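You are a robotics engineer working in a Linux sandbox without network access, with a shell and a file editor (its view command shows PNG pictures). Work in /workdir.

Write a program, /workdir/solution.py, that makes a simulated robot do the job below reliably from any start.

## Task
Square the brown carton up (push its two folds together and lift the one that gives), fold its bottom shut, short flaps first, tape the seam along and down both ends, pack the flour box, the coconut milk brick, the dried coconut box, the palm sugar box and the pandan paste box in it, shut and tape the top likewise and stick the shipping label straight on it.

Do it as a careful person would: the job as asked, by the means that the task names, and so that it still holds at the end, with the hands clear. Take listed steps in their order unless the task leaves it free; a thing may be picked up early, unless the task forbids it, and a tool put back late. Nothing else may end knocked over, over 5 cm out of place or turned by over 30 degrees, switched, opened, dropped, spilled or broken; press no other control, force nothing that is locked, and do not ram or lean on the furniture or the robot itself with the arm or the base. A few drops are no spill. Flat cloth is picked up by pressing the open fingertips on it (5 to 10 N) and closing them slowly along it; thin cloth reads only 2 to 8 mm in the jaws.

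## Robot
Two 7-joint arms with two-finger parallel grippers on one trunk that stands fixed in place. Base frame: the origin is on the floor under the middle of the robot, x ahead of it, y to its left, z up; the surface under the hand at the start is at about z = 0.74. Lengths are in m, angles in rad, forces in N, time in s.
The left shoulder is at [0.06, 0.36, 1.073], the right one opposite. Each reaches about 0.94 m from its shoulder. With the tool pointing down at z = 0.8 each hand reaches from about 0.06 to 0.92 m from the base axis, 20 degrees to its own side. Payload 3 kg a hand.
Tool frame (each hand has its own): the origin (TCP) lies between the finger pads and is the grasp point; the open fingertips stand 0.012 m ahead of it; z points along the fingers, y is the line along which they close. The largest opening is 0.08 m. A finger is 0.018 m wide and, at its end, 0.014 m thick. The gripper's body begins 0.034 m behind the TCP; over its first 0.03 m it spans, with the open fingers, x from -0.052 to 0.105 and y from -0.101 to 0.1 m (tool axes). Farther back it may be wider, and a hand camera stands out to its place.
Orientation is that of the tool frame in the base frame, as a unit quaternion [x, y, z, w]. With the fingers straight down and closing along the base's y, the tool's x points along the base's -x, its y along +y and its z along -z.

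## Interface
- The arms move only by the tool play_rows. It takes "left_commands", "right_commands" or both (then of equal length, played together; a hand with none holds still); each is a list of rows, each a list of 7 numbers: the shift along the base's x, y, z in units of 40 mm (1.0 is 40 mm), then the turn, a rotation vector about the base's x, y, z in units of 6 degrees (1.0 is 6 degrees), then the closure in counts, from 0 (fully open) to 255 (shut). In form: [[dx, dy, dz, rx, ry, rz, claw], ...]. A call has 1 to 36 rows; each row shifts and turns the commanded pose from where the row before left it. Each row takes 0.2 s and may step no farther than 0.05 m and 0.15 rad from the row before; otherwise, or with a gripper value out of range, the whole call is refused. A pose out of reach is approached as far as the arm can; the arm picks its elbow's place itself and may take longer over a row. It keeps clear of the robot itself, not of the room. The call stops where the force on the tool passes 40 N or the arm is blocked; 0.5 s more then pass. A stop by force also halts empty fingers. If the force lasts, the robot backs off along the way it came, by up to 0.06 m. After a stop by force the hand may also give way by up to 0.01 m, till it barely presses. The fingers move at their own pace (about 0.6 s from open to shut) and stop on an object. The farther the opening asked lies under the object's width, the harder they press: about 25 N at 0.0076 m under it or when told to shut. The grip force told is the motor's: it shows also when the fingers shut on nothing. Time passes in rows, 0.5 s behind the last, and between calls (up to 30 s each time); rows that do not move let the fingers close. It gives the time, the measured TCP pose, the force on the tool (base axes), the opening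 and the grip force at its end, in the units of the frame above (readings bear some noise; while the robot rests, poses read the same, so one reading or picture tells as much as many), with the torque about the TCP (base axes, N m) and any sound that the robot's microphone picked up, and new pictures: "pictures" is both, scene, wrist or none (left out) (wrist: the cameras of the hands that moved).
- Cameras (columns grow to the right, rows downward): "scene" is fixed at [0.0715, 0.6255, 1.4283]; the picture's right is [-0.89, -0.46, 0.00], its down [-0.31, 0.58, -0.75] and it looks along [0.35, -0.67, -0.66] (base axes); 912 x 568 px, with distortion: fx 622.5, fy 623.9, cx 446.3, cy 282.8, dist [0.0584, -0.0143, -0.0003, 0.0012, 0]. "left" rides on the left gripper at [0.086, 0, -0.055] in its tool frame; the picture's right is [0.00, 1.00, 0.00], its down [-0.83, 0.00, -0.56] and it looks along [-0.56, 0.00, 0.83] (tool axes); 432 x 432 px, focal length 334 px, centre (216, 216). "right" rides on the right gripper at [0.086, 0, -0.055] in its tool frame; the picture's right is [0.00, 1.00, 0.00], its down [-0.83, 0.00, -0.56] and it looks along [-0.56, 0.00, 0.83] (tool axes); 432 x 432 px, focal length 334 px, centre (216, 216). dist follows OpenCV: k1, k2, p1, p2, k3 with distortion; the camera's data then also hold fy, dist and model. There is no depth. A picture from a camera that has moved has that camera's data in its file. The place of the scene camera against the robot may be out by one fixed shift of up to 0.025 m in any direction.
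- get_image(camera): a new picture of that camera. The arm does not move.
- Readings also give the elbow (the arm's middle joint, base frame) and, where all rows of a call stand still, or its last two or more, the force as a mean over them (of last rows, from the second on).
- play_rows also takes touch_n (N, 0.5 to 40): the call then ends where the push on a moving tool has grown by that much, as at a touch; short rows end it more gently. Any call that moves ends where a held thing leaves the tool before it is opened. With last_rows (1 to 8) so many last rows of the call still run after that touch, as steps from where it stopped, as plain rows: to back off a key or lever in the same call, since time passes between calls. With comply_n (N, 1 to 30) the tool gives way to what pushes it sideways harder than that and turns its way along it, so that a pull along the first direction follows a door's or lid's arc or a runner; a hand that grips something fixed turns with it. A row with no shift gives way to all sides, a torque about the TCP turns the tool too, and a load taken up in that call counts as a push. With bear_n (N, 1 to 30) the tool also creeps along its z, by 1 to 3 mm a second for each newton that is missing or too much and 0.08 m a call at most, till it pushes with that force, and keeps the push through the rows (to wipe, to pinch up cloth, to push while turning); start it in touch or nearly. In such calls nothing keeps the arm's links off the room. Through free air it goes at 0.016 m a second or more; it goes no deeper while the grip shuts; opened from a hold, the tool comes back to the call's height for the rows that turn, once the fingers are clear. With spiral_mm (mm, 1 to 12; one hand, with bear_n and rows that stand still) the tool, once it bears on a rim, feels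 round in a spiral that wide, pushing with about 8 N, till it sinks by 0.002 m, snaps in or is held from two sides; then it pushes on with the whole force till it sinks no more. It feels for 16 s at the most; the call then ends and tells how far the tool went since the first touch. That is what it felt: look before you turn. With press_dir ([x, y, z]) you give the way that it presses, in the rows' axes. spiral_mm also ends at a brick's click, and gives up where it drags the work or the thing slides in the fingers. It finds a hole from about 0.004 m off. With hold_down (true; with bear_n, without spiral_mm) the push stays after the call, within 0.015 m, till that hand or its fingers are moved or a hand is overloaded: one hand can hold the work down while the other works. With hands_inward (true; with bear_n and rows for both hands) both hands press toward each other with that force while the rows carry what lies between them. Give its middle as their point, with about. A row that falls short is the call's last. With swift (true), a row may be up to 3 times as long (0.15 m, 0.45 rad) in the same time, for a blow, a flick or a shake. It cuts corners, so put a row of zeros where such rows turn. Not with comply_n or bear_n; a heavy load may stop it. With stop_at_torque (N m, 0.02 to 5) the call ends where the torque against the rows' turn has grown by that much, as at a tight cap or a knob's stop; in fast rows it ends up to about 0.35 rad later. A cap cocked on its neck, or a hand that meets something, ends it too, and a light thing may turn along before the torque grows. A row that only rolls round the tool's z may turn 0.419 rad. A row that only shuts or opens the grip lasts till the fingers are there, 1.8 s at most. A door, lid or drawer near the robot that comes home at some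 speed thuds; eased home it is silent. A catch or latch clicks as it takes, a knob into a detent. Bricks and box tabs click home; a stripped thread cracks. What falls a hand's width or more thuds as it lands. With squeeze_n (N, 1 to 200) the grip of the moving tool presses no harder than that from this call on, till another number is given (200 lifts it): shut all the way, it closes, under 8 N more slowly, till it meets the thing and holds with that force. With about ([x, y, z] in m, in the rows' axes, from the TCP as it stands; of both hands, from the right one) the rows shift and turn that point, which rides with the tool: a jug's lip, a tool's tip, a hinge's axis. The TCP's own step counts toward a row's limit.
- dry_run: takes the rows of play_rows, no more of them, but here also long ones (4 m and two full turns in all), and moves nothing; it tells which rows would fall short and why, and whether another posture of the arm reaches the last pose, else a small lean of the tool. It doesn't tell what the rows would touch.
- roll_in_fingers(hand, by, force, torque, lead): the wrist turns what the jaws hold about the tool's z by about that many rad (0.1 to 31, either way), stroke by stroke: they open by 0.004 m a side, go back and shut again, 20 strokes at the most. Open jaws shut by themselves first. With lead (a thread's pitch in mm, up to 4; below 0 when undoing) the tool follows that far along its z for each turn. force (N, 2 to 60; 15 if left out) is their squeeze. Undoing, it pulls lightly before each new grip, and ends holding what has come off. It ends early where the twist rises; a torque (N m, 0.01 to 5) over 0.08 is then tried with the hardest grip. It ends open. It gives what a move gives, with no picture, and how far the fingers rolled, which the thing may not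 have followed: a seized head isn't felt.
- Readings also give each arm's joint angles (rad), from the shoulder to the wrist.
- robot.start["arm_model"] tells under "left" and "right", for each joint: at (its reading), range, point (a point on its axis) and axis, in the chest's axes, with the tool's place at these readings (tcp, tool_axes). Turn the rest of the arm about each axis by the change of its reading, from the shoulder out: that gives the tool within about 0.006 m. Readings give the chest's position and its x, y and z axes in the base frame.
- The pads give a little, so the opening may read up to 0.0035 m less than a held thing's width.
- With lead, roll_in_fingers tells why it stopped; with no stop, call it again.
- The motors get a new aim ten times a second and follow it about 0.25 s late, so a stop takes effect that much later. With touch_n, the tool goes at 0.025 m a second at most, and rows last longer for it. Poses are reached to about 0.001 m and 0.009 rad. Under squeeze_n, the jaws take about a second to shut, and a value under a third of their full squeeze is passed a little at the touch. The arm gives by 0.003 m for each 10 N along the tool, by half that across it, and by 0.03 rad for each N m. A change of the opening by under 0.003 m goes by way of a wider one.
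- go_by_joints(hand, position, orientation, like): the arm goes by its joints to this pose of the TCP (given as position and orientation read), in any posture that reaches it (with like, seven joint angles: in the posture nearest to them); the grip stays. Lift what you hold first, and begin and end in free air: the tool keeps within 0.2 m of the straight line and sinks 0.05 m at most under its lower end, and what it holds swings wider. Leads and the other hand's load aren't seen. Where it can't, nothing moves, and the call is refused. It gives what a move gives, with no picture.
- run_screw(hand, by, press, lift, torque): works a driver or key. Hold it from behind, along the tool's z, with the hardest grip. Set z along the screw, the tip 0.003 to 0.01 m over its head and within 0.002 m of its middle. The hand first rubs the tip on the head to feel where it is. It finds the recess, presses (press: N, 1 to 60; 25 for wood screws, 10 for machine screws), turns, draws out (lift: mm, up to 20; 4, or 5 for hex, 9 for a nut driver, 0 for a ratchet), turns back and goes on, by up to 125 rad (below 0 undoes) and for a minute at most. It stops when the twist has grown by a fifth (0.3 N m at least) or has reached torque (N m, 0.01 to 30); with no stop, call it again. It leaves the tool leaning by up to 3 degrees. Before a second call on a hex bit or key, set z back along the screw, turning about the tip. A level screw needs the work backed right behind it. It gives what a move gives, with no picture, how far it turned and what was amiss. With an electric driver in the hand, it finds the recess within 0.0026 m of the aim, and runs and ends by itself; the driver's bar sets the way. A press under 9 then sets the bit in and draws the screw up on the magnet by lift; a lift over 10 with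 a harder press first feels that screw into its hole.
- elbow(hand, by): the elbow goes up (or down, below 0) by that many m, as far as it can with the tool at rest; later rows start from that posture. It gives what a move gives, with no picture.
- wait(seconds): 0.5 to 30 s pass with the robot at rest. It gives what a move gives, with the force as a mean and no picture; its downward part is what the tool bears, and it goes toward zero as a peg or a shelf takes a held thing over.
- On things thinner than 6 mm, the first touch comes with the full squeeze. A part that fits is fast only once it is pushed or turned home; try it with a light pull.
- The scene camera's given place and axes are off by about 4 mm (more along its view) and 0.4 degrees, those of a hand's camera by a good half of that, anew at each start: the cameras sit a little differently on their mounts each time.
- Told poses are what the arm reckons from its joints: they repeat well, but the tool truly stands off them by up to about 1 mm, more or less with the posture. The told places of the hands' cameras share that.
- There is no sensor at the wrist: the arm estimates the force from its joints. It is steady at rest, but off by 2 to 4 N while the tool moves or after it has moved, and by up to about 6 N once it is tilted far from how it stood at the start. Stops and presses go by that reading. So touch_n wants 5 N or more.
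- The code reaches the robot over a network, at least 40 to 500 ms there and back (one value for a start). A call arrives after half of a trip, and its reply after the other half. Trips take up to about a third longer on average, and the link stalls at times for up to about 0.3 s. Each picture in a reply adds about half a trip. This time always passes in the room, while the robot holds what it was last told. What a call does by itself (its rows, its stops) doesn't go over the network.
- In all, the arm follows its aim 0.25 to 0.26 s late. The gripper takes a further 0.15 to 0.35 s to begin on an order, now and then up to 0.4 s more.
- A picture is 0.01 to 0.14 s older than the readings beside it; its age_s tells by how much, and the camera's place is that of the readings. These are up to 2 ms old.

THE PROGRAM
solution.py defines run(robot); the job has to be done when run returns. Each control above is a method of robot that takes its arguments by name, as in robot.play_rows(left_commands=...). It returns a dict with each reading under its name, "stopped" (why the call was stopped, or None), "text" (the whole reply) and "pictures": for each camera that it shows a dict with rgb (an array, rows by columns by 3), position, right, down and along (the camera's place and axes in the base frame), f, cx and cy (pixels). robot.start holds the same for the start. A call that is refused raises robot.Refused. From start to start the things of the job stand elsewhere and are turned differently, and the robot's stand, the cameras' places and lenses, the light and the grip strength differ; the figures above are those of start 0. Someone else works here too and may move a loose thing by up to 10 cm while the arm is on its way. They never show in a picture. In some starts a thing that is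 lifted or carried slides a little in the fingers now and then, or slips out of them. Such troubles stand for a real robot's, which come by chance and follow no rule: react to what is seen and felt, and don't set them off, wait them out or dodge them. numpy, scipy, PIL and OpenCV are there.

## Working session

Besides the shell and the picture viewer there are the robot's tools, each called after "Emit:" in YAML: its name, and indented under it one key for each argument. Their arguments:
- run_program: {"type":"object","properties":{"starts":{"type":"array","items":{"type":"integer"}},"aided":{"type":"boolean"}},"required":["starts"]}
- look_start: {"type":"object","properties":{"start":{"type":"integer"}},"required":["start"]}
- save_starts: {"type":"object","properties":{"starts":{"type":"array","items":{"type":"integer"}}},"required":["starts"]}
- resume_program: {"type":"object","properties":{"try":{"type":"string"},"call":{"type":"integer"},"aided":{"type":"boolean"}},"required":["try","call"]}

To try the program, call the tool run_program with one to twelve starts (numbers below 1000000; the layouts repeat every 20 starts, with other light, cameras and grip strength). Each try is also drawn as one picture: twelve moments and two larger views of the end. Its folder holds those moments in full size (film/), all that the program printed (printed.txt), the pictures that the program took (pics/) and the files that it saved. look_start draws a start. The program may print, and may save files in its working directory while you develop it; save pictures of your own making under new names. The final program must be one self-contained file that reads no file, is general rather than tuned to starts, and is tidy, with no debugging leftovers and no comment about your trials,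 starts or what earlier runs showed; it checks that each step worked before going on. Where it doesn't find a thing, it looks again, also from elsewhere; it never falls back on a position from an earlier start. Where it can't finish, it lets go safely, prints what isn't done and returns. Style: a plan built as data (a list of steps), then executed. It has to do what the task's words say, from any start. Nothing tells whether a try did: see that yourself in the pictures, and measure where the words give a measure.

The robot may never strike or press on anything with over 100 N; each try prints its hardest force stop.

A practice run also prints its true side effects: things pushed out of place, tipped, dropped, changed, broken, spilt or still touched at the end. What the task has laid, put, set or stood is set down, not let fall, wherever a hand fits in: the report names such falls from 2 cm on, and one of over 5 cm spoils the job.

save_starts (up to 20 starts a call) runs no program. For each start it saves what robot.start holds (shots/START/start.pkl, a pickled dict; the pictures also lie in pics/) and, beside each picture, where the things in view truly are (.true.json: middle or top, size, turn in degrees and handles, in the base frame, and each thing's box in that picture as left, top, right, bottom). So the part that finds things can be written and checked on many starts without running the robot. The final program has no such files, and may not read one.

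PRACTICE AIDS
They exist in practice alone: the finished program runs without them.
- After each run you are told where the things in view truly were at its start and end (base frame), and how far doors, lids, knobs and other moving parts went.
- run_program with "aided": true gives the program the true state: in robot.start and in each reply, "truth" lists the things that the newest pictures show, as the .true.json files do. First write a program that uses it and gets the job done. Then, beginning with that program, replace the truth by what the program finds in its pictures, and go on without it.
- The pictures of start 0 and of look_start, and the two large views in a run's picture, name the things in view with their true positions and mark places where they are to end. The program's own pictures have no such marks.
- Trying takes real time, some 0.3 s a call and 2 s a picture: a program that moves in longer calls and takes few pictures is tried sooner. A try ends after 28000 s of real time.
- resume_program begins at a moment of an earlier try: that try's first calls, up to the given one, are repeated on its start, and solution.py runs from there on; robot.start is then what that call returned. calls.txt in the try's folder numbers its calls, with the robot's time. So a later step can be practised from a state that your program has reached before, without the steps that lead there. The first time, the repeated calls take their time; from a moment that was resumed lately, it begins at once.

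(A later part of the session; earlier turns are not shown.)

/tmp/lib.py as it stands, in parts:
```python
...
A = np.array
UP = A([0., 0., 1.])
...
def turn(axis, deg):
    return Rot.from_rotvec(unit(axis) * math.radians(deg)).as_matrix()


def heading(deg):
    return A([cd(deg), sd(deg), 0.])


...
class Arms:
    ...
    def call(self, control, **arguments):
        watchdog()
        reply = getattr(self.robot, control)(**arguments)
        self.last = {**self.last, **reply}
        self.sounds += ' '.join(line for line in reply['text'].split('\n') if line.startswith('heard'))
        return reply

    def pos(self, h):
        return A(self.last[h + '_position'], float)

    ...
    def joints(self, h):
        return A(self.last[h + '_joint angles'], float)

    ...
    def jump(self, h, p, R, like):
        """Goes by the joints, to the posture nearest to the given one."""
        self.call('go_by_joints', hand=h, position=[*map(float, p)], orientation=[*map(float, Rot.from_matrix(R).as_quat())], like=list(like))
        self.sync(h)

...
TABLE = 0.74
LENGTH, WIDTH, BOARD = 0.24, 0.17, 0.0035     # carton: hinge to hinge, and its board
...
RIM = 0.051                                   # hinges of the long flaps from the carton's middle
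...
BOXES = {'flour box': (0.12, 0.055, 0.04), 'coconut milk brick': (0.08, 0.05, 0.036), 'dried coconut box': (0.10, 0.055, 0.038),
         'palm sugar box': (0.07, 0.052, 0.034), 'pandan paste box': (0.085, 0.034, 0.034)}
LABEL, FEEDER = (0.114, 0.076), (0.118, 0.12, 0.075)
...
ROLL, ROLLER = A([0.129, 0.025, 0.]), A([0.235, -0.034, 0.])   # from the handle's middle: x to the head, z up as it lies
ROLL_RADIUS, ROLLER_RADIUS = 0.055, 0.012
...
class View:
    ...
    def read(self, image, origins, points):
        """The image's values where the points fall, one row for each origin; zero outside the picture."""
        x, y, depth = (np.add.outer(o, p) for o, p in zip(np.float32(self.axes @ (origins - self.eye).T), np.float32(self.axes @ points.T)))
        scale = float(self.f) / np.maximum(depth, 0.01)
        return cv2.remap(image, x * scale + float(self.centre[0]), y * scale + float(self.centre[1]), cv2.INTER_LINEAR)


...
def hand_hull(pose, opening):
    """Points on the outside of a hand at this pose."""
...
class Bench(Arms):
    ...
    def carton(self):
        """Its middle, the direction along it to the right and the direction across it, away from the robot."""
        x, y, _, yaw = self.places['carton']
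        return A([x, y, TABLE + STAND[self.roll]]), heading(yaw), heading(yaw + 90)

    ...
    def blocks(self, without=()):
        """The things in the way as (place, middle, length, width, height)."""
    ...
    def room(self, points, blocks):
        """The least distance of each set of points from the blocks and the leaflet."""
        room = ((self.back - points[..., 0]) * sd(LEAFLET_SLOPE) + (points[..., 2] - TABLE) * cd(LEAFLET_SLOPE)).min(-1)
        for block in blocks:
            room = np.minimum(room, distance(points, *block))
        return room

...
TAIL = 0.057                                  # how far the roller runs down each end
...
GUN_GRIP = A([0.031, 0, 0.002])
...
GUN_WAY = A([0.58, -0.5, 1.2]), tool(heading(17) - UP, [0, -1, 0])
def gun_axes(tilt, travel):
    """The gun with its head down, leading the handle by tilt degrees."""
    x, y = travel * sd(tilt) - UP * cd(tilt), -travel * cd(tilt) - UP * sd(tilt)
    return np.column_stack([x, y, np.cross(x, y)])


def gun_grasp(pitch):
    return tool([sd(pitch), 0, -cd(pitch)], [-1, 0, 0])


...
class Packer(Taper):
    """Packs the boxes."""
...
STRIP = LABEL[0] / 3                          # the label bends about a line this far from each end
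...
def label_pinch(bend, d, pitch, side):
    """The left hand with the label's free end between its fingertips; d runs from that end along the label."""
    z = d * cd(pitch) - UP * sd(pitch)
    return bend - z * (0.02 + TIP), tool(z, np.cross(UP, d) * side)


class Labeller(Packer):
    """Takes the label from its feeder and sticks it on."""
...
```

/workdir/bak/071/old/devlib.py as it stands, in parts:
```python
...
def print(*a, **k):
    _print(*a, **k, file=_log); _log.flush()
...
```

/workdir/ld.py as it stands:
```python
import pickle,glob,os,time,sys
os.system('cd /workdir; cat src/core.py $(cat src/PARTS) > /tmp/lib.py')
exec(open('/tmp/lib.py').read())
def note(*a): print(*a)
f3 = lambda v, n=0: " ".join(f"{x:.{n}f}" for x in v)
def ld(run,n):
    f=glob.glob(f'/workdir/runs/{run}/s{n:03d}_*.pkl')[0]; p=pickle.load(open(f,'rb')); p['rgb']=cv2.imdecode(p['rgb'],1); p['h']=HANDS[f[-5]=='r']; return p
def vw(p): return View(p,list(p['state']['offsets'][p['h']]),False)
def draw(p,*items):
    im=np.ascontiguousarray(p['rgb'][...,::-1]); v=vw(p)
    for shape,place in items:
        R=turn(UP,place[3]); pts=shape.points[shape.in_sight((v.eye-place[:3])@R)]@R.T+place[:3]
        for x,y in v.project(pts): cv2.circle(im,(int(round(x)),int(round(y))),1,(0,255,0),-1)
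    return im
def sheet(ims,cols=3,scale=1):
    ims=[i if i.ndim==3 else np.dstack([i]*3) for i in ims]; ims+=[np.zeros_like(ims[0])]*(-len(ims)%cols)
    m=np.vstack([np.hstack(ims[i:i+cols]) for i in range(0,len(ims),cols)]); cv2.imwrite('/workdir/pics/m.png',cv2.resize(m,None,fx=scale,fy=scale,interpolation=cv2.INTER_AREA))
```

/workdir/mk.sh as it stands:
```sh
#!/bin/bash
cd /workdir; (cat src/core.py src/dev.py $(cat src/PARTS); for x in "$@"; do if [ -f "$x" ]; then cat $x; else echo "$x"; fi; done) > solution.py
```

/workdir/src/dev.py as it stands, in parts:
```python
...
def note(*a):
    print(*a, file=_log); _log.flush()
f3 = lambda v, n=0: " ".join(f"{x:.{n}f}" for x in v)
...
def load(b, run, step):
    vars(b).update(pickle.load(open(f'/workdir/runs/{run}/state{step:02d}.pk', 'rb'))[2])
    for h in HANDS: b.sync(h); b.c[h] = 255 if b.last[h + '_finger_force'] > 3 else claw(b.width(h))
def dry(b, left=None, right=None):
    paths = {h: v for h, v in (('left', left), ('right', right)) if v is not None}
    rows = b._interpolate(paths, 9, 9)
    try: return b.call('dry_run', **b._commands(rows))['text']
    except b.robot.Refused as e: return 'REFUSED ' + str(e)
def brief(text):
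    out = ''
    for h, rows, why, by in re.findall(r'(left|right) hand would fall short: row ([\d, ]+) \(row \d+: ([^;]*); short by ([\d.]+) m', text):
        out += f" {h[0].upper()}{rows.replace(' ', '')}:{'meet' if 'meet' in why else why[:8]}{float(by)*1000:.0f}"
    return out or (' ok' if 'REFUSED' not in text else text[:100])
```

```bash
cd /workdir; sed -n '/^7 /,$p' runs/071_start11/log.txt | cut -c1-220 | head -70; sed -n 70,100p runs/071_start11/calls.txt | cut -c1-200
```

```text
7 tape the bottom #78 t=269 real=299
   carton 0.33 @ 475 -122 -49 err -1.1 -1.4 0.1 z 136 up -1.00 res 0 rW=90 bB=48 lB=87 rB=87 fB=48 (s18)
   gun 1.34 @ 396 -541 7 err -3.1 0.3 0.4 z 29 (s19)
  [gun gripped] #86 |L 388 -20 1140 F 1 -1 -2 w80 |R 426 -537 772 F 1 -2 1 w22
SHORT ['right hand out of reach, approached as far as the arm can: row 8 (row 8: joint 3, 7 at its end (1 is at the shoulder); short by 0.008 m and 0.07 rad)']
TROUBLE ['tape:1285', 'run_tape:1222', 'path:176'] the right hand cannot get there
  [trouble] #90 |L 408 -44 1135 F 1 0 -1 w80 |R 639 -433 1140 F -1 -3 -2 w22 j7:-0.00
STOPPED stopped in row 15 (right hand): the force on the tool changed by as much as was asked; the commanded pose now lies on the row's line, as far along as the tool got
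  [gun down] #99 |L 400 330 1080 F 1 0 -2 w80 |R 429 -536 774 F 1 -3 3 w22
   carton 0.34 @ 476 -122 -49 err -0.7 -1.4 0.1 z 136 up -1.00 res 0 rW=90 bB=48 lB=87 rB=87 fB=48 (s21)
   gun 1.36 @ 400 -539 8 err -2.5 0.3 1.0 z 29 (s22)
  [gun gripped] #109 |L 387 -20 1140 F 0 1 -1 w80 |R 430 -535 770 F -1 -0 0 w22
SHORT ['right hand out of reach, approached as far as the arm can: row 8 (row 8: joint 3, 7 at its end (1 is at the shoulder); short by 0.008 m and 0.07 rad)']
TROUBLE ['tape:1285', 'run_tape:1222', 'path:176'] the right hand cannot get there
  [trouble] #113 |L 408 -44 1135 F 1 2 -1 w80 |R 640 -434 1139 F -0 -2 -3 w22 j7:-0.00
STOPPED stopped in row 15 (right hand): the force on the tool changed by as much as was asked; the commanded pose now lies on the row's line, as far along as the tool got
  [gun down] #122 |L 400 330 1080 F 2 0 -1 w80 |R 432 -535 772 F 2 1 0 w22
   carton 0.36 @ 476 -122 -49 err -0.7 -1.4 0.1 z 136 up -1.00 res 0 rW=90 bB=48 lB=87 rB=87 fB=48 (s24)
   gun 1.35 @ 401 -538 8 err -2.7 0.7 0.2 z 29 (s25)
  [gun gripped] #132 |L 387 -20 1140 F -0 1 -1 w80 |R 432 -534 771 F 1 -1 1 w22 j6:0.13
SHORT ['right hand out of reach, approached as far as the arm can: row 8 (row 8: joint 3, 7 at its end (1 is at the shoulder); short by 0.008 m and 0.07 rad)']
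TROUBLE ['tape:1285', 'run_tape:1222', 'path:176'] the right hand cannot get there
  [trouble] #136 |L 408 -44 1134 F -2 1 -1 w80 |R 640 -433 1139 F -1 -3 -4 w22 j7:0.00
STOPPED stopped in row 15 (right hand): the force on the tool changed by as much as was asked; the commanded pose now lies on the row's line, as far along as the tool got
  [gun down] #145 |L 400 330 1080 F 1 1 0 w80 |R 434 -533 773 F -1 -1 -2 w22
   carton 0.37 @ 476 -122 -49 err -0.7 -1.4 0.1 z 136 up -1.00 res 0 rW=90 bB=48 lB=87 rB=87 fB=48 (s27)
   gun 1.36 @ 404 -537 9 err -3.1 0.1 -0.1 z 29 (s28)
  [gun gripped] #155 |L 387 -19 1139 F 1 -1 -0 w80 |R 432 -532 771 F 1 -2 -1 w22
STOPPED stopped in row 14 (right hand): the held thing left the tool; the commanded pose is now the measured one
TROUBLE ['tape:1284', 'take_gun:1143', 'go:180', 'path:167'] stopped in row 14 (right hand): the held thing left the tool; the commanded pose is now the measured one
  [trouble] #156 |L 387 -19 1139 F 2 -0 -0 w80 |R 441 -530 865 F 1 -0 -1 w21
70 247.8 s get_image
71 252.0 s play_rows
72 253.9 s play_rows
73 255.3 s play_rows
74 256.5 s play_rows
75 261.1 s play_rows
76 263.5 s play_rows
77 265.1 s play_rows
78 269.3 s play_rows
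79 272.1 s play_rows
80 272.2 s get_image
81 272.3 s get_image
82 278.3 s play_rows
83 278.4 s get_image
84 280.9 s play_rows
85 282.7 s play_rows
86 285.8 s play_rows
87 290.2 s play_rows
88 291.5 s play_rows
89 297.3 s play_rows
90 299.9 s play_rows
91 300.7 s play_rows
92 301.7 s play_rows
93 302.4 s play_rows
94 307.2 s play_rows
95 308.9 s go_by_joints
96 311.1 s play_rows
97 316.6 s play_rows
98 318.0 s play_rows
99 321.9 s play_rows
100 323.9 s play_rows
```

```bash
cd /workdir; cat > exp/i1.py <<'EOF'
def run(robot):
    b = Labeller(robot); load(b, '071_start11', 7)
    b.places['carton'] = A([.475,-.122,.74,-49.]); b.held, b.holder = 'gun', 'right'
    c, u, w = b.carton(); top, t = c + UP * (RIM + BOARD), -u; end = LENGTH / 2 + BOARD + ROLLER_RADIUS
    def pose(along, up, tilt, aside=0.):
        G = gun_axes(tilt, t)
        return top + t * along + UP * up + w * aside + G @ (GUN_GRIP - ROLLER), G @ gun_grasp(45)
    def J(tag):
        note(tag, f3(b.pos('right')*1000), 'q', f3(b.joints('right'), 2), 'el', f3(A(b.last['right_elbow'])*1000))
        note('    ', [brief(dry(b, right=[pose(-end - 0.03, 0.03, k), pose(-end - 0.01, -TAIL, k)])) for k in (45, 49, 53)])
    J('way')
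    note(dry(b, right=[pose(-end - 0.03, 0.03, 45)])[:400])
    r = b.call('elbow', hand='right', by=0.2); note(r['text'][:200]); J('elbow up')
    r = b.call('elbow', hand='right', by=-0.05); note(r['text'][:200]); J('elbow down')
    r = b.call('elbow', hand='right', by=0.2); note(r['text'][:200]); J('elbow up')
    try:
        b.jump('right', *GUN_WAY, (0, 0.1, 0, 2.0, 0, 1.5, 0)); J('jumped')
    except robot.Refused as e: note('refused', e)
EOF
./mk.sh "LIMIT[:]=[100,300]" exp/i1.py
```

```text
(no output)
```

Emit:
resume_program:
  try: "071_start11"
  call: 89
  aided: true

```text
start 11: the program did not end by itself; ended at 297 s after 0 calls; force stops 0; side effects: kit gun is still touched; picture: runs/072_start11/film.png
truly, at the start (base frame, m): flour box middle [0.471, 0.083, 0.76], turned 179.0 degrees; brown carton inside top [0.409, -0.099, 0.828], turned -82.0 degrees; coconut milk brick middle [0.412, 0.171, 0.758], turned -177.0 degrees; dried coconut box middle [0.667, -0.128, 0.759], turned 86.0 degrees; palm sugar box middle [0.673, -0.342, 0.757], turned -172.0 degrees; pandan paste box middle [0.545, 0.182, 0.757], turned -120.0 degrees; shipping label middle [0.694, 0.182, 0.815], turned -116.0 degrees; label feeder middle [0.717, 0.17, 0.777], turned -116.0 degrees; wooden pusher middle [0.503, 0.325, 0.781], turned -90.0 degrees; brown carton back wall middle [0.477, -0.261, 0.752], turned to 178.0 degrees (shut 90.0, open 0.0); brown carton back top flap middle [0.57, -0.248, 0.752], turned to 0.0 degrees (shut 90.0, open 0.0); brown carton right wall middle [0.482, -0.296, 0.745], turned to 2.0 degrees (shut 90.0, open 0.0); brown carton right top flap middle [0.571, -0.283, 0.745], turned to -0.0 degrees (shut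 90.0, open 0.0); brown carton back bottom flap middle [0.384, -0.274, 0.752], turned to 0.0 degrees (shut 90.0, open 0.0); brown carton right bottom flap middle [0.393, -0.308, 0.745], turned to -0.0 degrees (shut 90.0, open 0.0); brown carton front top flap middle [0.546, -0.08, 0.742], turned to 0.0 degrees (shut 90.0, open 0.0)
truly, at the end (base frame, m): brown carton middle [0.411, -0.177, 0.876], turned -49.0 degrees; coconut milk brick middle [0.412, 0.171, 0.758], turned -177.0 degrees; dried coconut box middle [0.667, -0.128, 0.759], turned 86.0 degrees; palm sugar box middle [0.673, -0.342, 0.757], turned -172.0 degrees; pandan paste box middle [0.545, 0.182, 0.757], turned -120.0 degrees; shipping label middle [0.694, 0.182, 0.815], turned -116.0 degrees; red tape gun middle [0.595, -0.449, 1.159], turned 64.0 degrees; brown carton left bottom flap middle [0.425, -0.061, 0.925], turned to 87.1 degrees (shut 90.0, open 0.0); brown carton front bottom flap middle [0.435, -0.156, 0.956], turned to 48.5 degrees (shut 90.0, open 0.0); brown carton back bottom flap middle [0.518, -0.085, 0.956], turned to 47.7 degrees (shut 90.0, open 0.0); brown carton right bottom flap middle [0.528, -0.18, 0.925], turned to 87.2 degrees (shut 90.0, open 0.0); brown carton back wall middle [0.542, -0.064, 0.876], turned to 90.0 degrees (shut 90.0, open 0.0); brown carton right wall middle [0.556, -0.213, 0.876], turned to 90.0 degrees (shut 90.0, open 0.0); press leaflet middle [0.842, -0.245, 1.383], turned -90.0 degrees; brown carton front top flap middle [0.411, -0.177, 0.783], turned to 0.7 degrees (shut 90.0, open 0.0); brown carton right top flap middle [0.556, -0.213, 0.787], turned to 0.0 degrees (shut 90.0, open 0.0)
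truly, parts that move: brown carton back wall turns from 90 (shut) to 0 (open) degrees: 178 at the start, 47.1 to 178 on the way, 90 at the end; brown carton back top flap turns from 90 (shut) to 0 (open) degrees: 0 at the start, 0 to 5 on the way, 1.2 at the end; brown carton right wall turns from 90 (shut) to 0 (open) degrees: 2 at the start, 2 to 132.9 on the way, 90 at the end; brown carton right top flap turns from 90 (shut) to 0 (open) degrees: -0 at the start, -0 to -0 on the way, 0 at the end; brown carton back bottom flap turns from 90 (shut) to 0 (open) degrees: 0 at the start, 0 to 83.4 on the way, 47.7 at the end; brown carton right bottom flap turns from 90 (shut) to 0 (open) degrees: -0 at the start, -0 to 110.7 on the way, 87.2 at the end; brown carton front top flap turns from 90 (shut) to 0 (open) degrees: 0 at the start, 0 to 2.9 on the way, 0.7 at the end; brown carton left bottom flap turns from 90 (shut) to 0 (open) degrees: 0 at the start, 0 to 112.6 on the way, 87.1 at the end
```

```bash
cd /workdir; cat runs/072_start11/log.txt; tail -5 runs/072_start11/printed.txt
```

```text
way 578 -500 1201 q 1.90 0.52 -2.40 2.29 1.17 0.94 -2.72 el 79 -243 1377
WATCHDOG [1] 413.9018130302429
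```

```bash
cd /workdir; ./mk.sh "LIMIT[:]=[100,1300]" exp/i1.py
```

```text
(no output)
```

Emit:
resume_program:
  try: "071_start11"
  call: 89

```text
start 11: the program ran to its end; ended at 303 s after 17 calls; force stops 0; side effects: kit gun is still touched; picture: runs/073_start11/film.png
truly, at the start (base frame, m): flour box middle [0.471, 0.083, 0.76], turned 179.0 degrees; brown carton inside top [0.409, -0.099, 0.828], turned -82.0 degrees; coconut milk brick middle [0.412, 0.171, 0.758], turned -177.0 degrees; dried coconut box middle [0.667, -0.128, 0.759], turned 86.0 degrees; palm sugar box middle [0.673, -0.342, 0.757], turned -172.0 degrees; pandan paste box middle [0.545, 0.182, 0.757], turned -120.0 degrees; shipping label middle [0.694, 0.182, 0.815], turned -116.0 degrees; label feeder middle [0.717, 0.17, 0.777], turned -116.0 degrees; wooden pusher middle [0.503, 0.325, 0.781], turned -90.0 degrees; brown carton back wall middle [0.477, -0.261, 0.752], turned to 178.0 degrees (shut 90.0, open 0.0); brown carton back top flap middle [0.57, -0.248, 0.752], turned to 0.0 degrees (shut 90.0, open 0.0); brown carton right wall middle [0.482, -0.296, 0.745], turned to 2.0 degrees (shut 90.0, open 0.0); brown carton right top flap middle [0.571, -0.283, 0.745], turned to -0.0 degrees (shut 90.0, open 0.0); brown carton back bottom flap middle [0.384, -0.274, 0.752], turned to 0.0 degrees (shut 90.0, open 0.0); brown carton right bottom flap middle [0.393, -0.308, 0.745], turned to -0.0 degrees (shut 90.0, open 0.0); brown carton front top flap middle [0.546, -0.08, 0.742], turned to 0.0 degrees (shut 90.0, open 0.0)
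truly, at the end (base frame, m): brown carton middle [0.411, -0.177, 0.876], turned -49.0 degrees; flour box middle [0.47, 0.098, 0.76], turned -179.0 degrees; brown carton inside top [0.477, -0.121, 0.921], turned -49.0 degrees; coconut milk brick middle [0.412, 0.171, 0.758], turned -177.0 degrees; dried coconut box middle [0.667, -0.128, 0.759], turned 86.0 degrees; palm sugar box middle [0.673, -0.342, 0.757], turned -172.0 degrees; pandan paste box middle [0.545, 0.182, 0.757], turned -120.0 degrees; red tape gun middle [0.595, -0.449, 1.16], turned 64.0 degrees; brown carton left bottom flap middle [0.425, -0.061, 0.925], turned to 87.1 degrees (shut 90.0, open 0.0); brown carton front bottom flap middle [0.435, -0.156, 0.956], turned to 48.5 degrees (shut 90.0, open 0.0); brown carton back bottom flap middle [0.518, -0.085, 0.956], turned to 47.7 degrees (shut 90.0, open 0.0); brown carton left wall middle [0.397, -0.028, 0.876], turned to 90.0 degrees (shut 90.0, open 0.0); brown carton right bottom flap middle [0.528, -0.18, 0.925], turned to 87.2 degrees (shut 90.0, open 0.0); brown carton back wall middle [0.542, -0.064, 0.876], turned to 90.0 degrees (shut 90.0, open 0.0); brown carton left top flap middle [0.397, -0.028, 0.787], turned to -0.0 degrees (shut 90.0, open 0.0); brown carton right wall middle [0.556, -0.213, 0.876], turned to 90.0 degrees (shut 90.0, open 0.0)
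truly, parts that move: brown carton back wall turns from 90 (shut) to 0 (open) degrees: 178 at the start, 90 to 178 on the way, 90 at the end; brown carton back top flap turns from 90 (shut) to 0 (open) degrees: 0 at the start, 0 to 0 on the way, 0 at the end; brown carton right wall turns from 90 (shut) to 0 (open) degrees: 2 at the start, 2 to 90 on the way, 90 at the end; brown carton right top flap turns from 90 (shut) to 0 (open) degrees: -0 at the start, -0 to -0 on the way, -0 at the end; brown carton back bottom flap turns from 90 (shut) to 0 (open) degrees: 0 at the start, 0 to 47.7 on the way, 47.7 at the end; brown carton right bottom flap turns from 90 (shut) to 0 (open) degrees: -0 at the start, -0 to 87.2 on the way, 87.2 at the end; brown carton front top flap turns from 90 (shut) to 0 (open) degrees: 0 at the start, 0 to 0 on the way, 0 at the end; brown carton left bottom flap turns from 90 (shut) to 0 (open) degrees: 87.1 at the start, 87.1 to 87.1 on the way, 87.1 at the end
```

```bash
cd /workdir; cat runs/073_start11/log.txt; tail -5 runs/073_start11/printed.txt
```

```text
way 578 -500 1201 q 1.90 0.52 -2.40 2.29 1.17 0.94 -2.72 el 79 -243 1377
     [' R1,2:joint 3,98', ' R1,2:joint 2,26', ' R1,2:joint 2,20']
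right hand would fall short: row 1 (row 1: joint 3, 7 at its end (1 is at the shoulder); short by 0.098 m and 0.803 rad; another posture of the arm reaches the last pose)
clock: 299.0
left_position: [0.3877, -0.0197, 1.1397]
left_orientation: [0.416, 0.909, 0.0, 0.002]
left_ft_force: [1.5, 0.8, -2.4]
left_moment: [0.15, 0.38, 0.2]
left_gripper_width: 0.0796
left_finger
elbow up 578 -500 1201 q 2.34 0.40 -2.73 2.32 0.97 0.76 -2.62 el 47 -299 1394
     [' R1,2:joint 3,98', ' R1,2:joint 2,26', ' R1,2:joint 2,20']
clock: 301.0
left_position: [0.3879, -0.0196, 1.1397]
left_orientation: [0.416, 0.909, 0.0, 0.002]
left_ft_force: [1.3, 0.6, -1.9]
left_moment: [0.12, 0.3, 0.18]
left_gripper_width: 0.0796
left_finger
elbow down 578 -500 1202 q 1.59 0.72 -2.21 2.28 1.36 1.16 -2.78 el 124 -188 1343
     [' R1,2:joint 7 102', ' R1,2:joint 2,26', ' R1,2:joint 2,20']
clock: 302.8
left_position: [0.3878, -0.0197, 1.1397]
left_orientation: [0.416, 0.909, 0.0, 0.002]
left_ft_force: [0.6, 0.4, -1.9]
left_moment: [0.21, 0.34, 0.12]
left_gripper_width: 0.0796
left_finge
elbow up 578 -500 1201 q 2.15 0.44 -2.58 2.31 1.05 0.83 -2.66 el 59 -277 1389
     [' R1,2:joint 3,98', ' R1,2:joint 3,99', ' R1,2:joint 3,102']
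refused it found no way there; nothing moved
```

```bash
cd /workdir; grep -h "^SHORT" runs/0{67,68,69,70,71}*/log.txt | sed 's/[0-9]\.[0-9]*/X/g' | cut -c1-150 | sed 's/row [0-9]*/row N/g' | sort | uniq -c | sort -rn | head; cat > /tmp/l.py <<'EOF'
exec(open('/workdir/ld.py').read())
LS=pickle.load(open('/workdir/layouts.pk','rb'))
for n in range(20):
    Lay=LS[n]; b=Packer.__new__(Packer); b.sizes=dict(BOXES); b.packed=dict(BOXES); b.roll=90; b.flaps=[[90,90],[90,90]]; b.shear=90
    FR=round((Lay['wooden pusher']['centre'][0]-.203)*20)/20 if 'wooden pusher' in Lay else .3; b.front=FR; b.back=FR+.425
    tr=lambda k,d:A([*Lay[k]['centre'][:2],.74,Lay[k]['yaw']]) if k in Lay else A(d,float)
    b.places={'pusher':tr('wooden pusher',[3,3,.74,0])}; place=tr('shipping label',0)+[0,0,0,90]
    d=heading(place[3]); bend=A([*place[:2],TABLE+FEEDER[2]+.0015])-d*STRIP/2; side=1 if place[3]>-8 else -1
    o=f"{n} L {f3(place[:2]*1000)} {place[3]:.0f} P {f3((b.places['pusher'][:3]-bend)@turn(UP,place[3])*1000)}"
    for pitch in (40,45,50):
        at,R=label_pinch(bend,d,pitch,side)
        o+=f' |{pitch}:'+','.join(f"{min(99,1000*min(b.room(hand_hull((at-d*k-UP*.004,R),.05),b.blocks()) for k in (0,back/2,back))):.0f}" for back in (0,.016,.05))
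    others=[(k[:12],f3((A(v['centre'])-bend)@turn(UP,place[3])*1000)) for k,v in Lay.items() if not k.startswith(('brown','label','shipping','wooden pusher','red tape')) and k not in BOXES and np.linalg.norm(A(v['centre'])[:2]-bend[:2])<.33 and v['centre'][2]<1]
    print(o,others)
EOF
python3 /tmp/l.py
```

```text
      8 SHORT ['right hand out of reach, approached as far as the arm can: row N (row N: the arm would meet the other arm; short by X m and X rad)']
      8 SHORT ['left hand out of reach, approached as far as the arm can: row N (row N: the arm would meet the other arm; short by X m and X rad)']
      6 SHORT ["right hand out of reach, approached as far as the arm can: row N (row N: the arm would meet the robot's body; short by X m and X rad)"]
      3 SHORT ['right hand out of reach, approached as far as the arm can: row N (row N: the arm is stretched; short by X m and X rad)']
      3 SHORT ['right hand out of reach, approached as far as the arm can: row N (row N: joint 3, 7 at its end (1 is at the shoulder); short by X m and X rad)
      2 SHORT ['right hand out of reach, approached as far as the arm can: row N (row N: joint 1 at its end (1 is at the shoulder); short by X m and X rad)']
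      2 SHORT ['left hand out of reach, approached as far as the arm can: row N (row N: joint 2, 4 at its end (1 is at the shoulder); short by X m and X rad
      1 SHORT ['right hand out of reach, approached as far as the arm can: row N (row N: joint 1 at its end (1 is at the shoulder); short by X m and X rad)'
      1 SHORT ['left hand out of reach, approached as far as the arm can: row N (row N: the arm is stretched; short by X m and X rad)']
      1 SHORT ["right hand out of reach, approached as far as the arm can: row N (row N: the arm can't take that pose from this posture; short by X m and X ra
0 L 650 249 30 P -64 251 -76 |40:78,78,78 |45:74,74,74 |50:71,71,71 [('carton leafl', '-29 -314 57')]
1 L 620 295 16 P -106 171 -76 |40:61,57,57 |45:66,62,61 |50:72,67,66 []
2 L 659 205 -29 P -200 73 -76 |40:40,37,28 |45:49,42,27 |50:53,44,29 []
3 L 553 240 0 P -81 135 -76 |40:38,38,38 |45:44,44,44 |50:50,50,50 []
4 L 790 185 31 P -69 216 -76 |40:86,86,86 |45:83,83,83 |50:80,80,80 []
5 L 653 290 0 P -81 135 -76 |40:38,38,38 |45:44,44,44 |50:50,50,50 [('crank handle', '-194 186 -63')]
6 L 553 240 0 P -81 135 -76 |40:38,38,38 |45:44,44,44 |50:50,50,50 []
7 L 619 264 -15 P -122 77 -76 |40:22,18,17 |45:22,17,18 |50:25,21,22 [('crank handle', '-244 97 -63')]
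8 L 703 190 0 P -81 135 -76 |40:38,38,38 |45:44,44,44 |50:50,50,50 []
9 L 610 242 5 P -76 142 -76 |40:40,40,40 |45:46,46,46 |50:52,52,52 []
10 L 580 180 -10 P 1913 3197 -76 |40:99,99,99 |45:99,99,99 |50:99,99,99 []
11 L 694 182 -26 P -215 45 -76 |40:29,20,8 |45:36,27,8 |50:47,39,15 []
12 L 669 308 -30 P -183 18 -76 |40:4,4,-8 |45:19,12,-2 |50:28,17,-4 [('crank handle', '-307 6 -63')]
13 L 634 242 -4 P -71 127 -76 |40:37,37,37 |45:43,43,43 |50:49,49,49 []
14 L 646 308 6 P -61 126 -76 |40:37,37,37 |45:43,43,43 |50:49,49,49 [('crank handle', '-167 189 -63')]
15 L 688 222 2 P -159 209 -76 |40:93,93,93 |45:89,89,89 |50:86,86,86 []
16 L 688 117 39 P -33 310 -76 |40:42,42,42 |45:39,39,39 |50:36,36,36 [('carton leafl', '-98 -286 57')]
17 L 567 262 27 P -31 152 -76 |40:57,57,57 |45:60,60,60 |50:63,63,63 []
18 L 742 184 -7 P -136 123 -76 |40:58,47,36 |45:66,55,43 |50:71,62,49 [('crank handle', '-255 160 -63')]
19 L 575 264 -14 P -126 78 -76 |40:24,20,18 |45:24,20,18 |50:27,23,22 [('crank handle', '-248 100 -63')]
```

```bash
cd /workdir; ./lg5 071 | cut -c1-200 | sed 's/ \/-110.*\/113 / ... /' | cut -c1-190; grep -h "taped" runs/071*/log.txt | cut -c1-100
```

```text
start6
  G 2.9 0.1 -0.7 |-12,45 -4.6 s0 22.8R |-12,45 -6.7 s0 23.2RR /-112 -0.8 ... 9.5R |6,-73 3.3 s0 21.8 |-14,-73 3.0 s0 21.8 |-57,-73 12.2 
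  G 1.1 -0.4 -0.8 |-12,45 -5.8 s0 22.2RSRR /-112 2.9 ... 9.1R |6,-73 3.4 s0 21.8 |-14,-73 2.3 s0 21.8 |-57,-73 12.1 s0 22.4RRSR |-57,-5
start8
  G 2.0 -0.4 -1.6 |-12,45 -2.9 s0 23.4R |-12,45 -4.3 s0 24.1RR /-112 -1.1 ... 9.1 |6,-73 -0.3 s0 22.0R |-14,-73 -1.2 s0 22.0 |-57,-73 3.1 s0 23.1
  G 2.2 0.0 -0.9 |-12,45 -4.0 s0 23.1RSR |-12,45 -5.0 s0 23.4RSRRSR /-112 0.2 ... 11.2R |6,-73 -0.1 s0 22.0 |-14,-73 -1.1 s0 22.0 |-57,-73 2.5 s0 
start10
  G 1.9 -0.2 -2.4 |-12,45 -8.1 s0 22.4R |-12,45 -8.4 s0 22.7RR /-112 -3.0 ... 6.5R |6,-73 1.0 s0 21.8 |-14,-73 2.6 s0 21.8 |-5
  G 2.7 0.2 -1.3 |-12,45 -11.5 s0 22.7RRSR /-112 -2.6 ... 7.1R |6,-73 -2.0 s0 21.8 |-14,-73 -1.4 s0 21.8 |-57,-73 8.6 s0 22.
start11
start12
  G -0.6 -0.2 -1.4 |-12,45 -6.8 s0 22.3R |-12,45 -5.9 s0 22.8RR /-112 -0.2 ... 8.1R |6,-73 0.4 s0 21.9 |-14,-73 0.2 s0 21.9 |-
  G -0.3 0.1 -1.1 |-12,45 -6.1 s0 22.4RSRR /-112 -0.5 ... 6.6R |6,-73 -0.1 s0 21.9 |-14,-73 -0.7 s0 21.9 |-57,-73 6.3 s0 22.1R
start14
  G 1.4 -0.1 -2.1 |-12,45 -6.5 s0 22.2R |-12,45 -8.3 s0 22.6RR /-112 1.0 ... 10.1R |6,-73 -2.2 s0 21.8 |-14,-73 -1.8 s0 21.8
  G 2.5 -0.4 -1.0 |-12,45 -5.8 s0 22.6RSR |-12,45 -7.9 s0 22.9RSRRSR /-112 1.6 ... 7.5R |6,-73 -1.7 s0 21.8 |-14,-73 -2.2 s0 21.8 |-57,-
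start15
  G 2.7 -0.1 -1.7 |-12,45 -3.9 s0 23.7R |-12,45 -6.1 s0 24.3RR /-112 -3.2 ... 8.1R |6,-73 -1.4 s0 22.1 |-14,-73 -2.4 s0 22.1 |-57,-73 2.3
  G 2.5 -0.6 -1.9 |-12,45 -3.4 s0 23.0R |-12,45 -4.3 s0 23.7SRSRRSR /-112 0.5 ... 6.4R |6,-73 -2.1 s0 22.1 |-14,-73 -2.5 s0 22
start16
  G 4.0 -0.1 -1.5 |-12,45 -3.0 s0 23.2R |-12,45 -3.9 s0 23.9RR /-112 0.0 ... 8.5R |6,-73 1.2 s0 22.0 |-14,-73 2.2 s0 22.0 |-57,-73 8.7 s
  G 2.4 -0.0 -0.9 |-12,45 -3.4 s0 22.8RSR |-12,45 -4.2 s0 23.6RSRRSR /-112 0.7 ... 8.0R |6,-73 0.8 s0 22.0 |-14,-73 1.0 s0 22.0 |-57,-73 7.7 s0 23
start17
  G 1.4 0.3 -1.0 |-12,45 -4.4 s0 23.2R |-12,45 -6.1 s0 23.8RR /-112 1.3 ... 4.3R |6,-73 1.5 s0 22.0 |-14,-73 2.7 s0 22.0 |-57,-73 7.9 s
start18
  G 1.3 0.6 -1.0 |-12,45 -3.7 s0 23.4R |-12,45 -3.4 s0 24.1RR /-112 0.6 ... 7.9 |6,-73 -2.1 s0 22.0 |-14,-73 -1.2 s0 22.0 |-57,-73 3.6 s0 23.4RR |
  G 0.9 -0.5 -1.0 |-12,45 -2.7 s0 22.7R |-12,45 -1.4 s0 23.4SRSRRSR /-112 0.0 ... 6.7R |6,-73 -0.0 s0 22.0 |-14,-73 1.1 s0 22.0 |-57,-73
  G -0.3 0.1 -0.8 |-12,45 -4.7 s0 23.1RSR |-12,45 -3.4 s0 23.8RSRRSRR /-112 -1.5 ... 8.9R |6,-73 -0.9 s0 22.0 |-14,-73 -1.3 s0 22.0 |-57
start24
  G 1.3 -0.1 -1.4 |-12,45 -2.1 s0 23.0 |-12,45 -3.0 s0 23.5RR |-12,45 -3.0 s0 23.7S /-121 -1.8 /-112 -0.4 ... 8.2 |6,-73 -1.5 s0 22.1R |-14,-73 1.
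  G 2.2 -0.4 -1.6 |-12,45 -3.4 s0 23.0R |-12,45 -4.2 s0 23.7R |-12,45 -4.3 s0 23.7 /-121 -2.5 /-112 1.3R ... 8.9R |6,-73 -1.0 s0 22.1 |-
start27
  G 1.0 0.2 -1.4 |-12,45 -4.6 s0 21.8RR |-12,45 -5.6 s0 22.1RRRR /-112 -0.2 ... 8.7R |6,-73 -3.2 s0 21.8 |-14,-73 -1.3 s0 21.8
  G 3.3 0.3 -0.4 |-12,45 -5.8 s0 22.1RSR |-12,45 -6.7 s0 22.3RSRSR /-112 -1.2 ... 8.7R |6,-73 -2.3 s0 21.8 |-14,-73 -0.8 s0 21.8 |-57,-73 7.5 s0 2
   taped 66 71 70 | 46 38 40 41 36 37 46 56 70 78 84 | 66 67 59
   taped 58 82 81 | 65 65 64 61 61 61 63 67 73 77 81 | 66 65 64
   taped 65 64 65 | 48 47 50 49 46 49 54 61 69 77 84 | 74 72 69
   taped 78 82 80 | 51 50 57 65 69 72 72 74 74 80 85 | 65 69 66
   taped 46 47 43 | 70 71 71 69 68 66 65 67 70 74 78 | 74 73 69
   taped 71 78 77 | 70 69 69 67 66 67 66 68 74 78 83 | 68 70 64
   taped 64 68 67 | 59 59 59 59 61 61 64 69 74 79 85 | 71 72 62
   taped 65 84 81 | 64 63 61 62 64 67 70 76 81 86 88 | 62 68 63
   taped 60 78 79 | 81 86 84 71 61 59 65 70 78 82 85 | 69 70 68
   taped 58 88 86 | 68 67 65 65 64 64 69 75 81 84 91 | 66 65 61
   taped 71 75 71 | 70 75 73 64 58 58 62 71 78 82 88 | 53 49 46
   taped 46 49 47 | 53 55 60 61 62 61 62 67 70 72 75 | 70 68 66
   taped 30 15 17 | 64 64 64 64 64 62 65 67 70 71 72 | 74 72 69
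   taped 24 15 15 | 63 63 64 64 63 63 64 67 72 72 73 | 66 72 69
   taped 31 23 24 | 62 62 62 63 63 62 64 67 70 70 74 | 63 68 67
   taped 45 56 53 | 68 67 70 68 69 68 66 68 76 78 79 | 1 73 70
   taped 65 61 54 | 66 67 66 67 68 65 64 69 72 77 80 | 0 74 72
   taped 62 63 52 | 50 56 61 64 66 65 63 67 73 82 87 | 76 77 71
   taped 64 74 75 | 74 74 72 74 74 73 73 80 84 87 94 | 68 66 62
   taped 69 86 91 | 70 64 64 64 66 73 79 83 89 93 95 | 75 72 71
   taped 72 76 73 | 70 76 77 72 56 53 57 66 76 83 87 | 61 62 61
   taped 65 87 86 | 58 57 55 53 55 60 68 74 83 86 89 | 66 63 63
   taped 43 38 34 | 67 68 68 68 67 69 70 72 73 74 75 | 71 69 68
   taped 49 56 55 | 68 67 68 68 69 69 72 76 79 80 83 | 64 63 62
```

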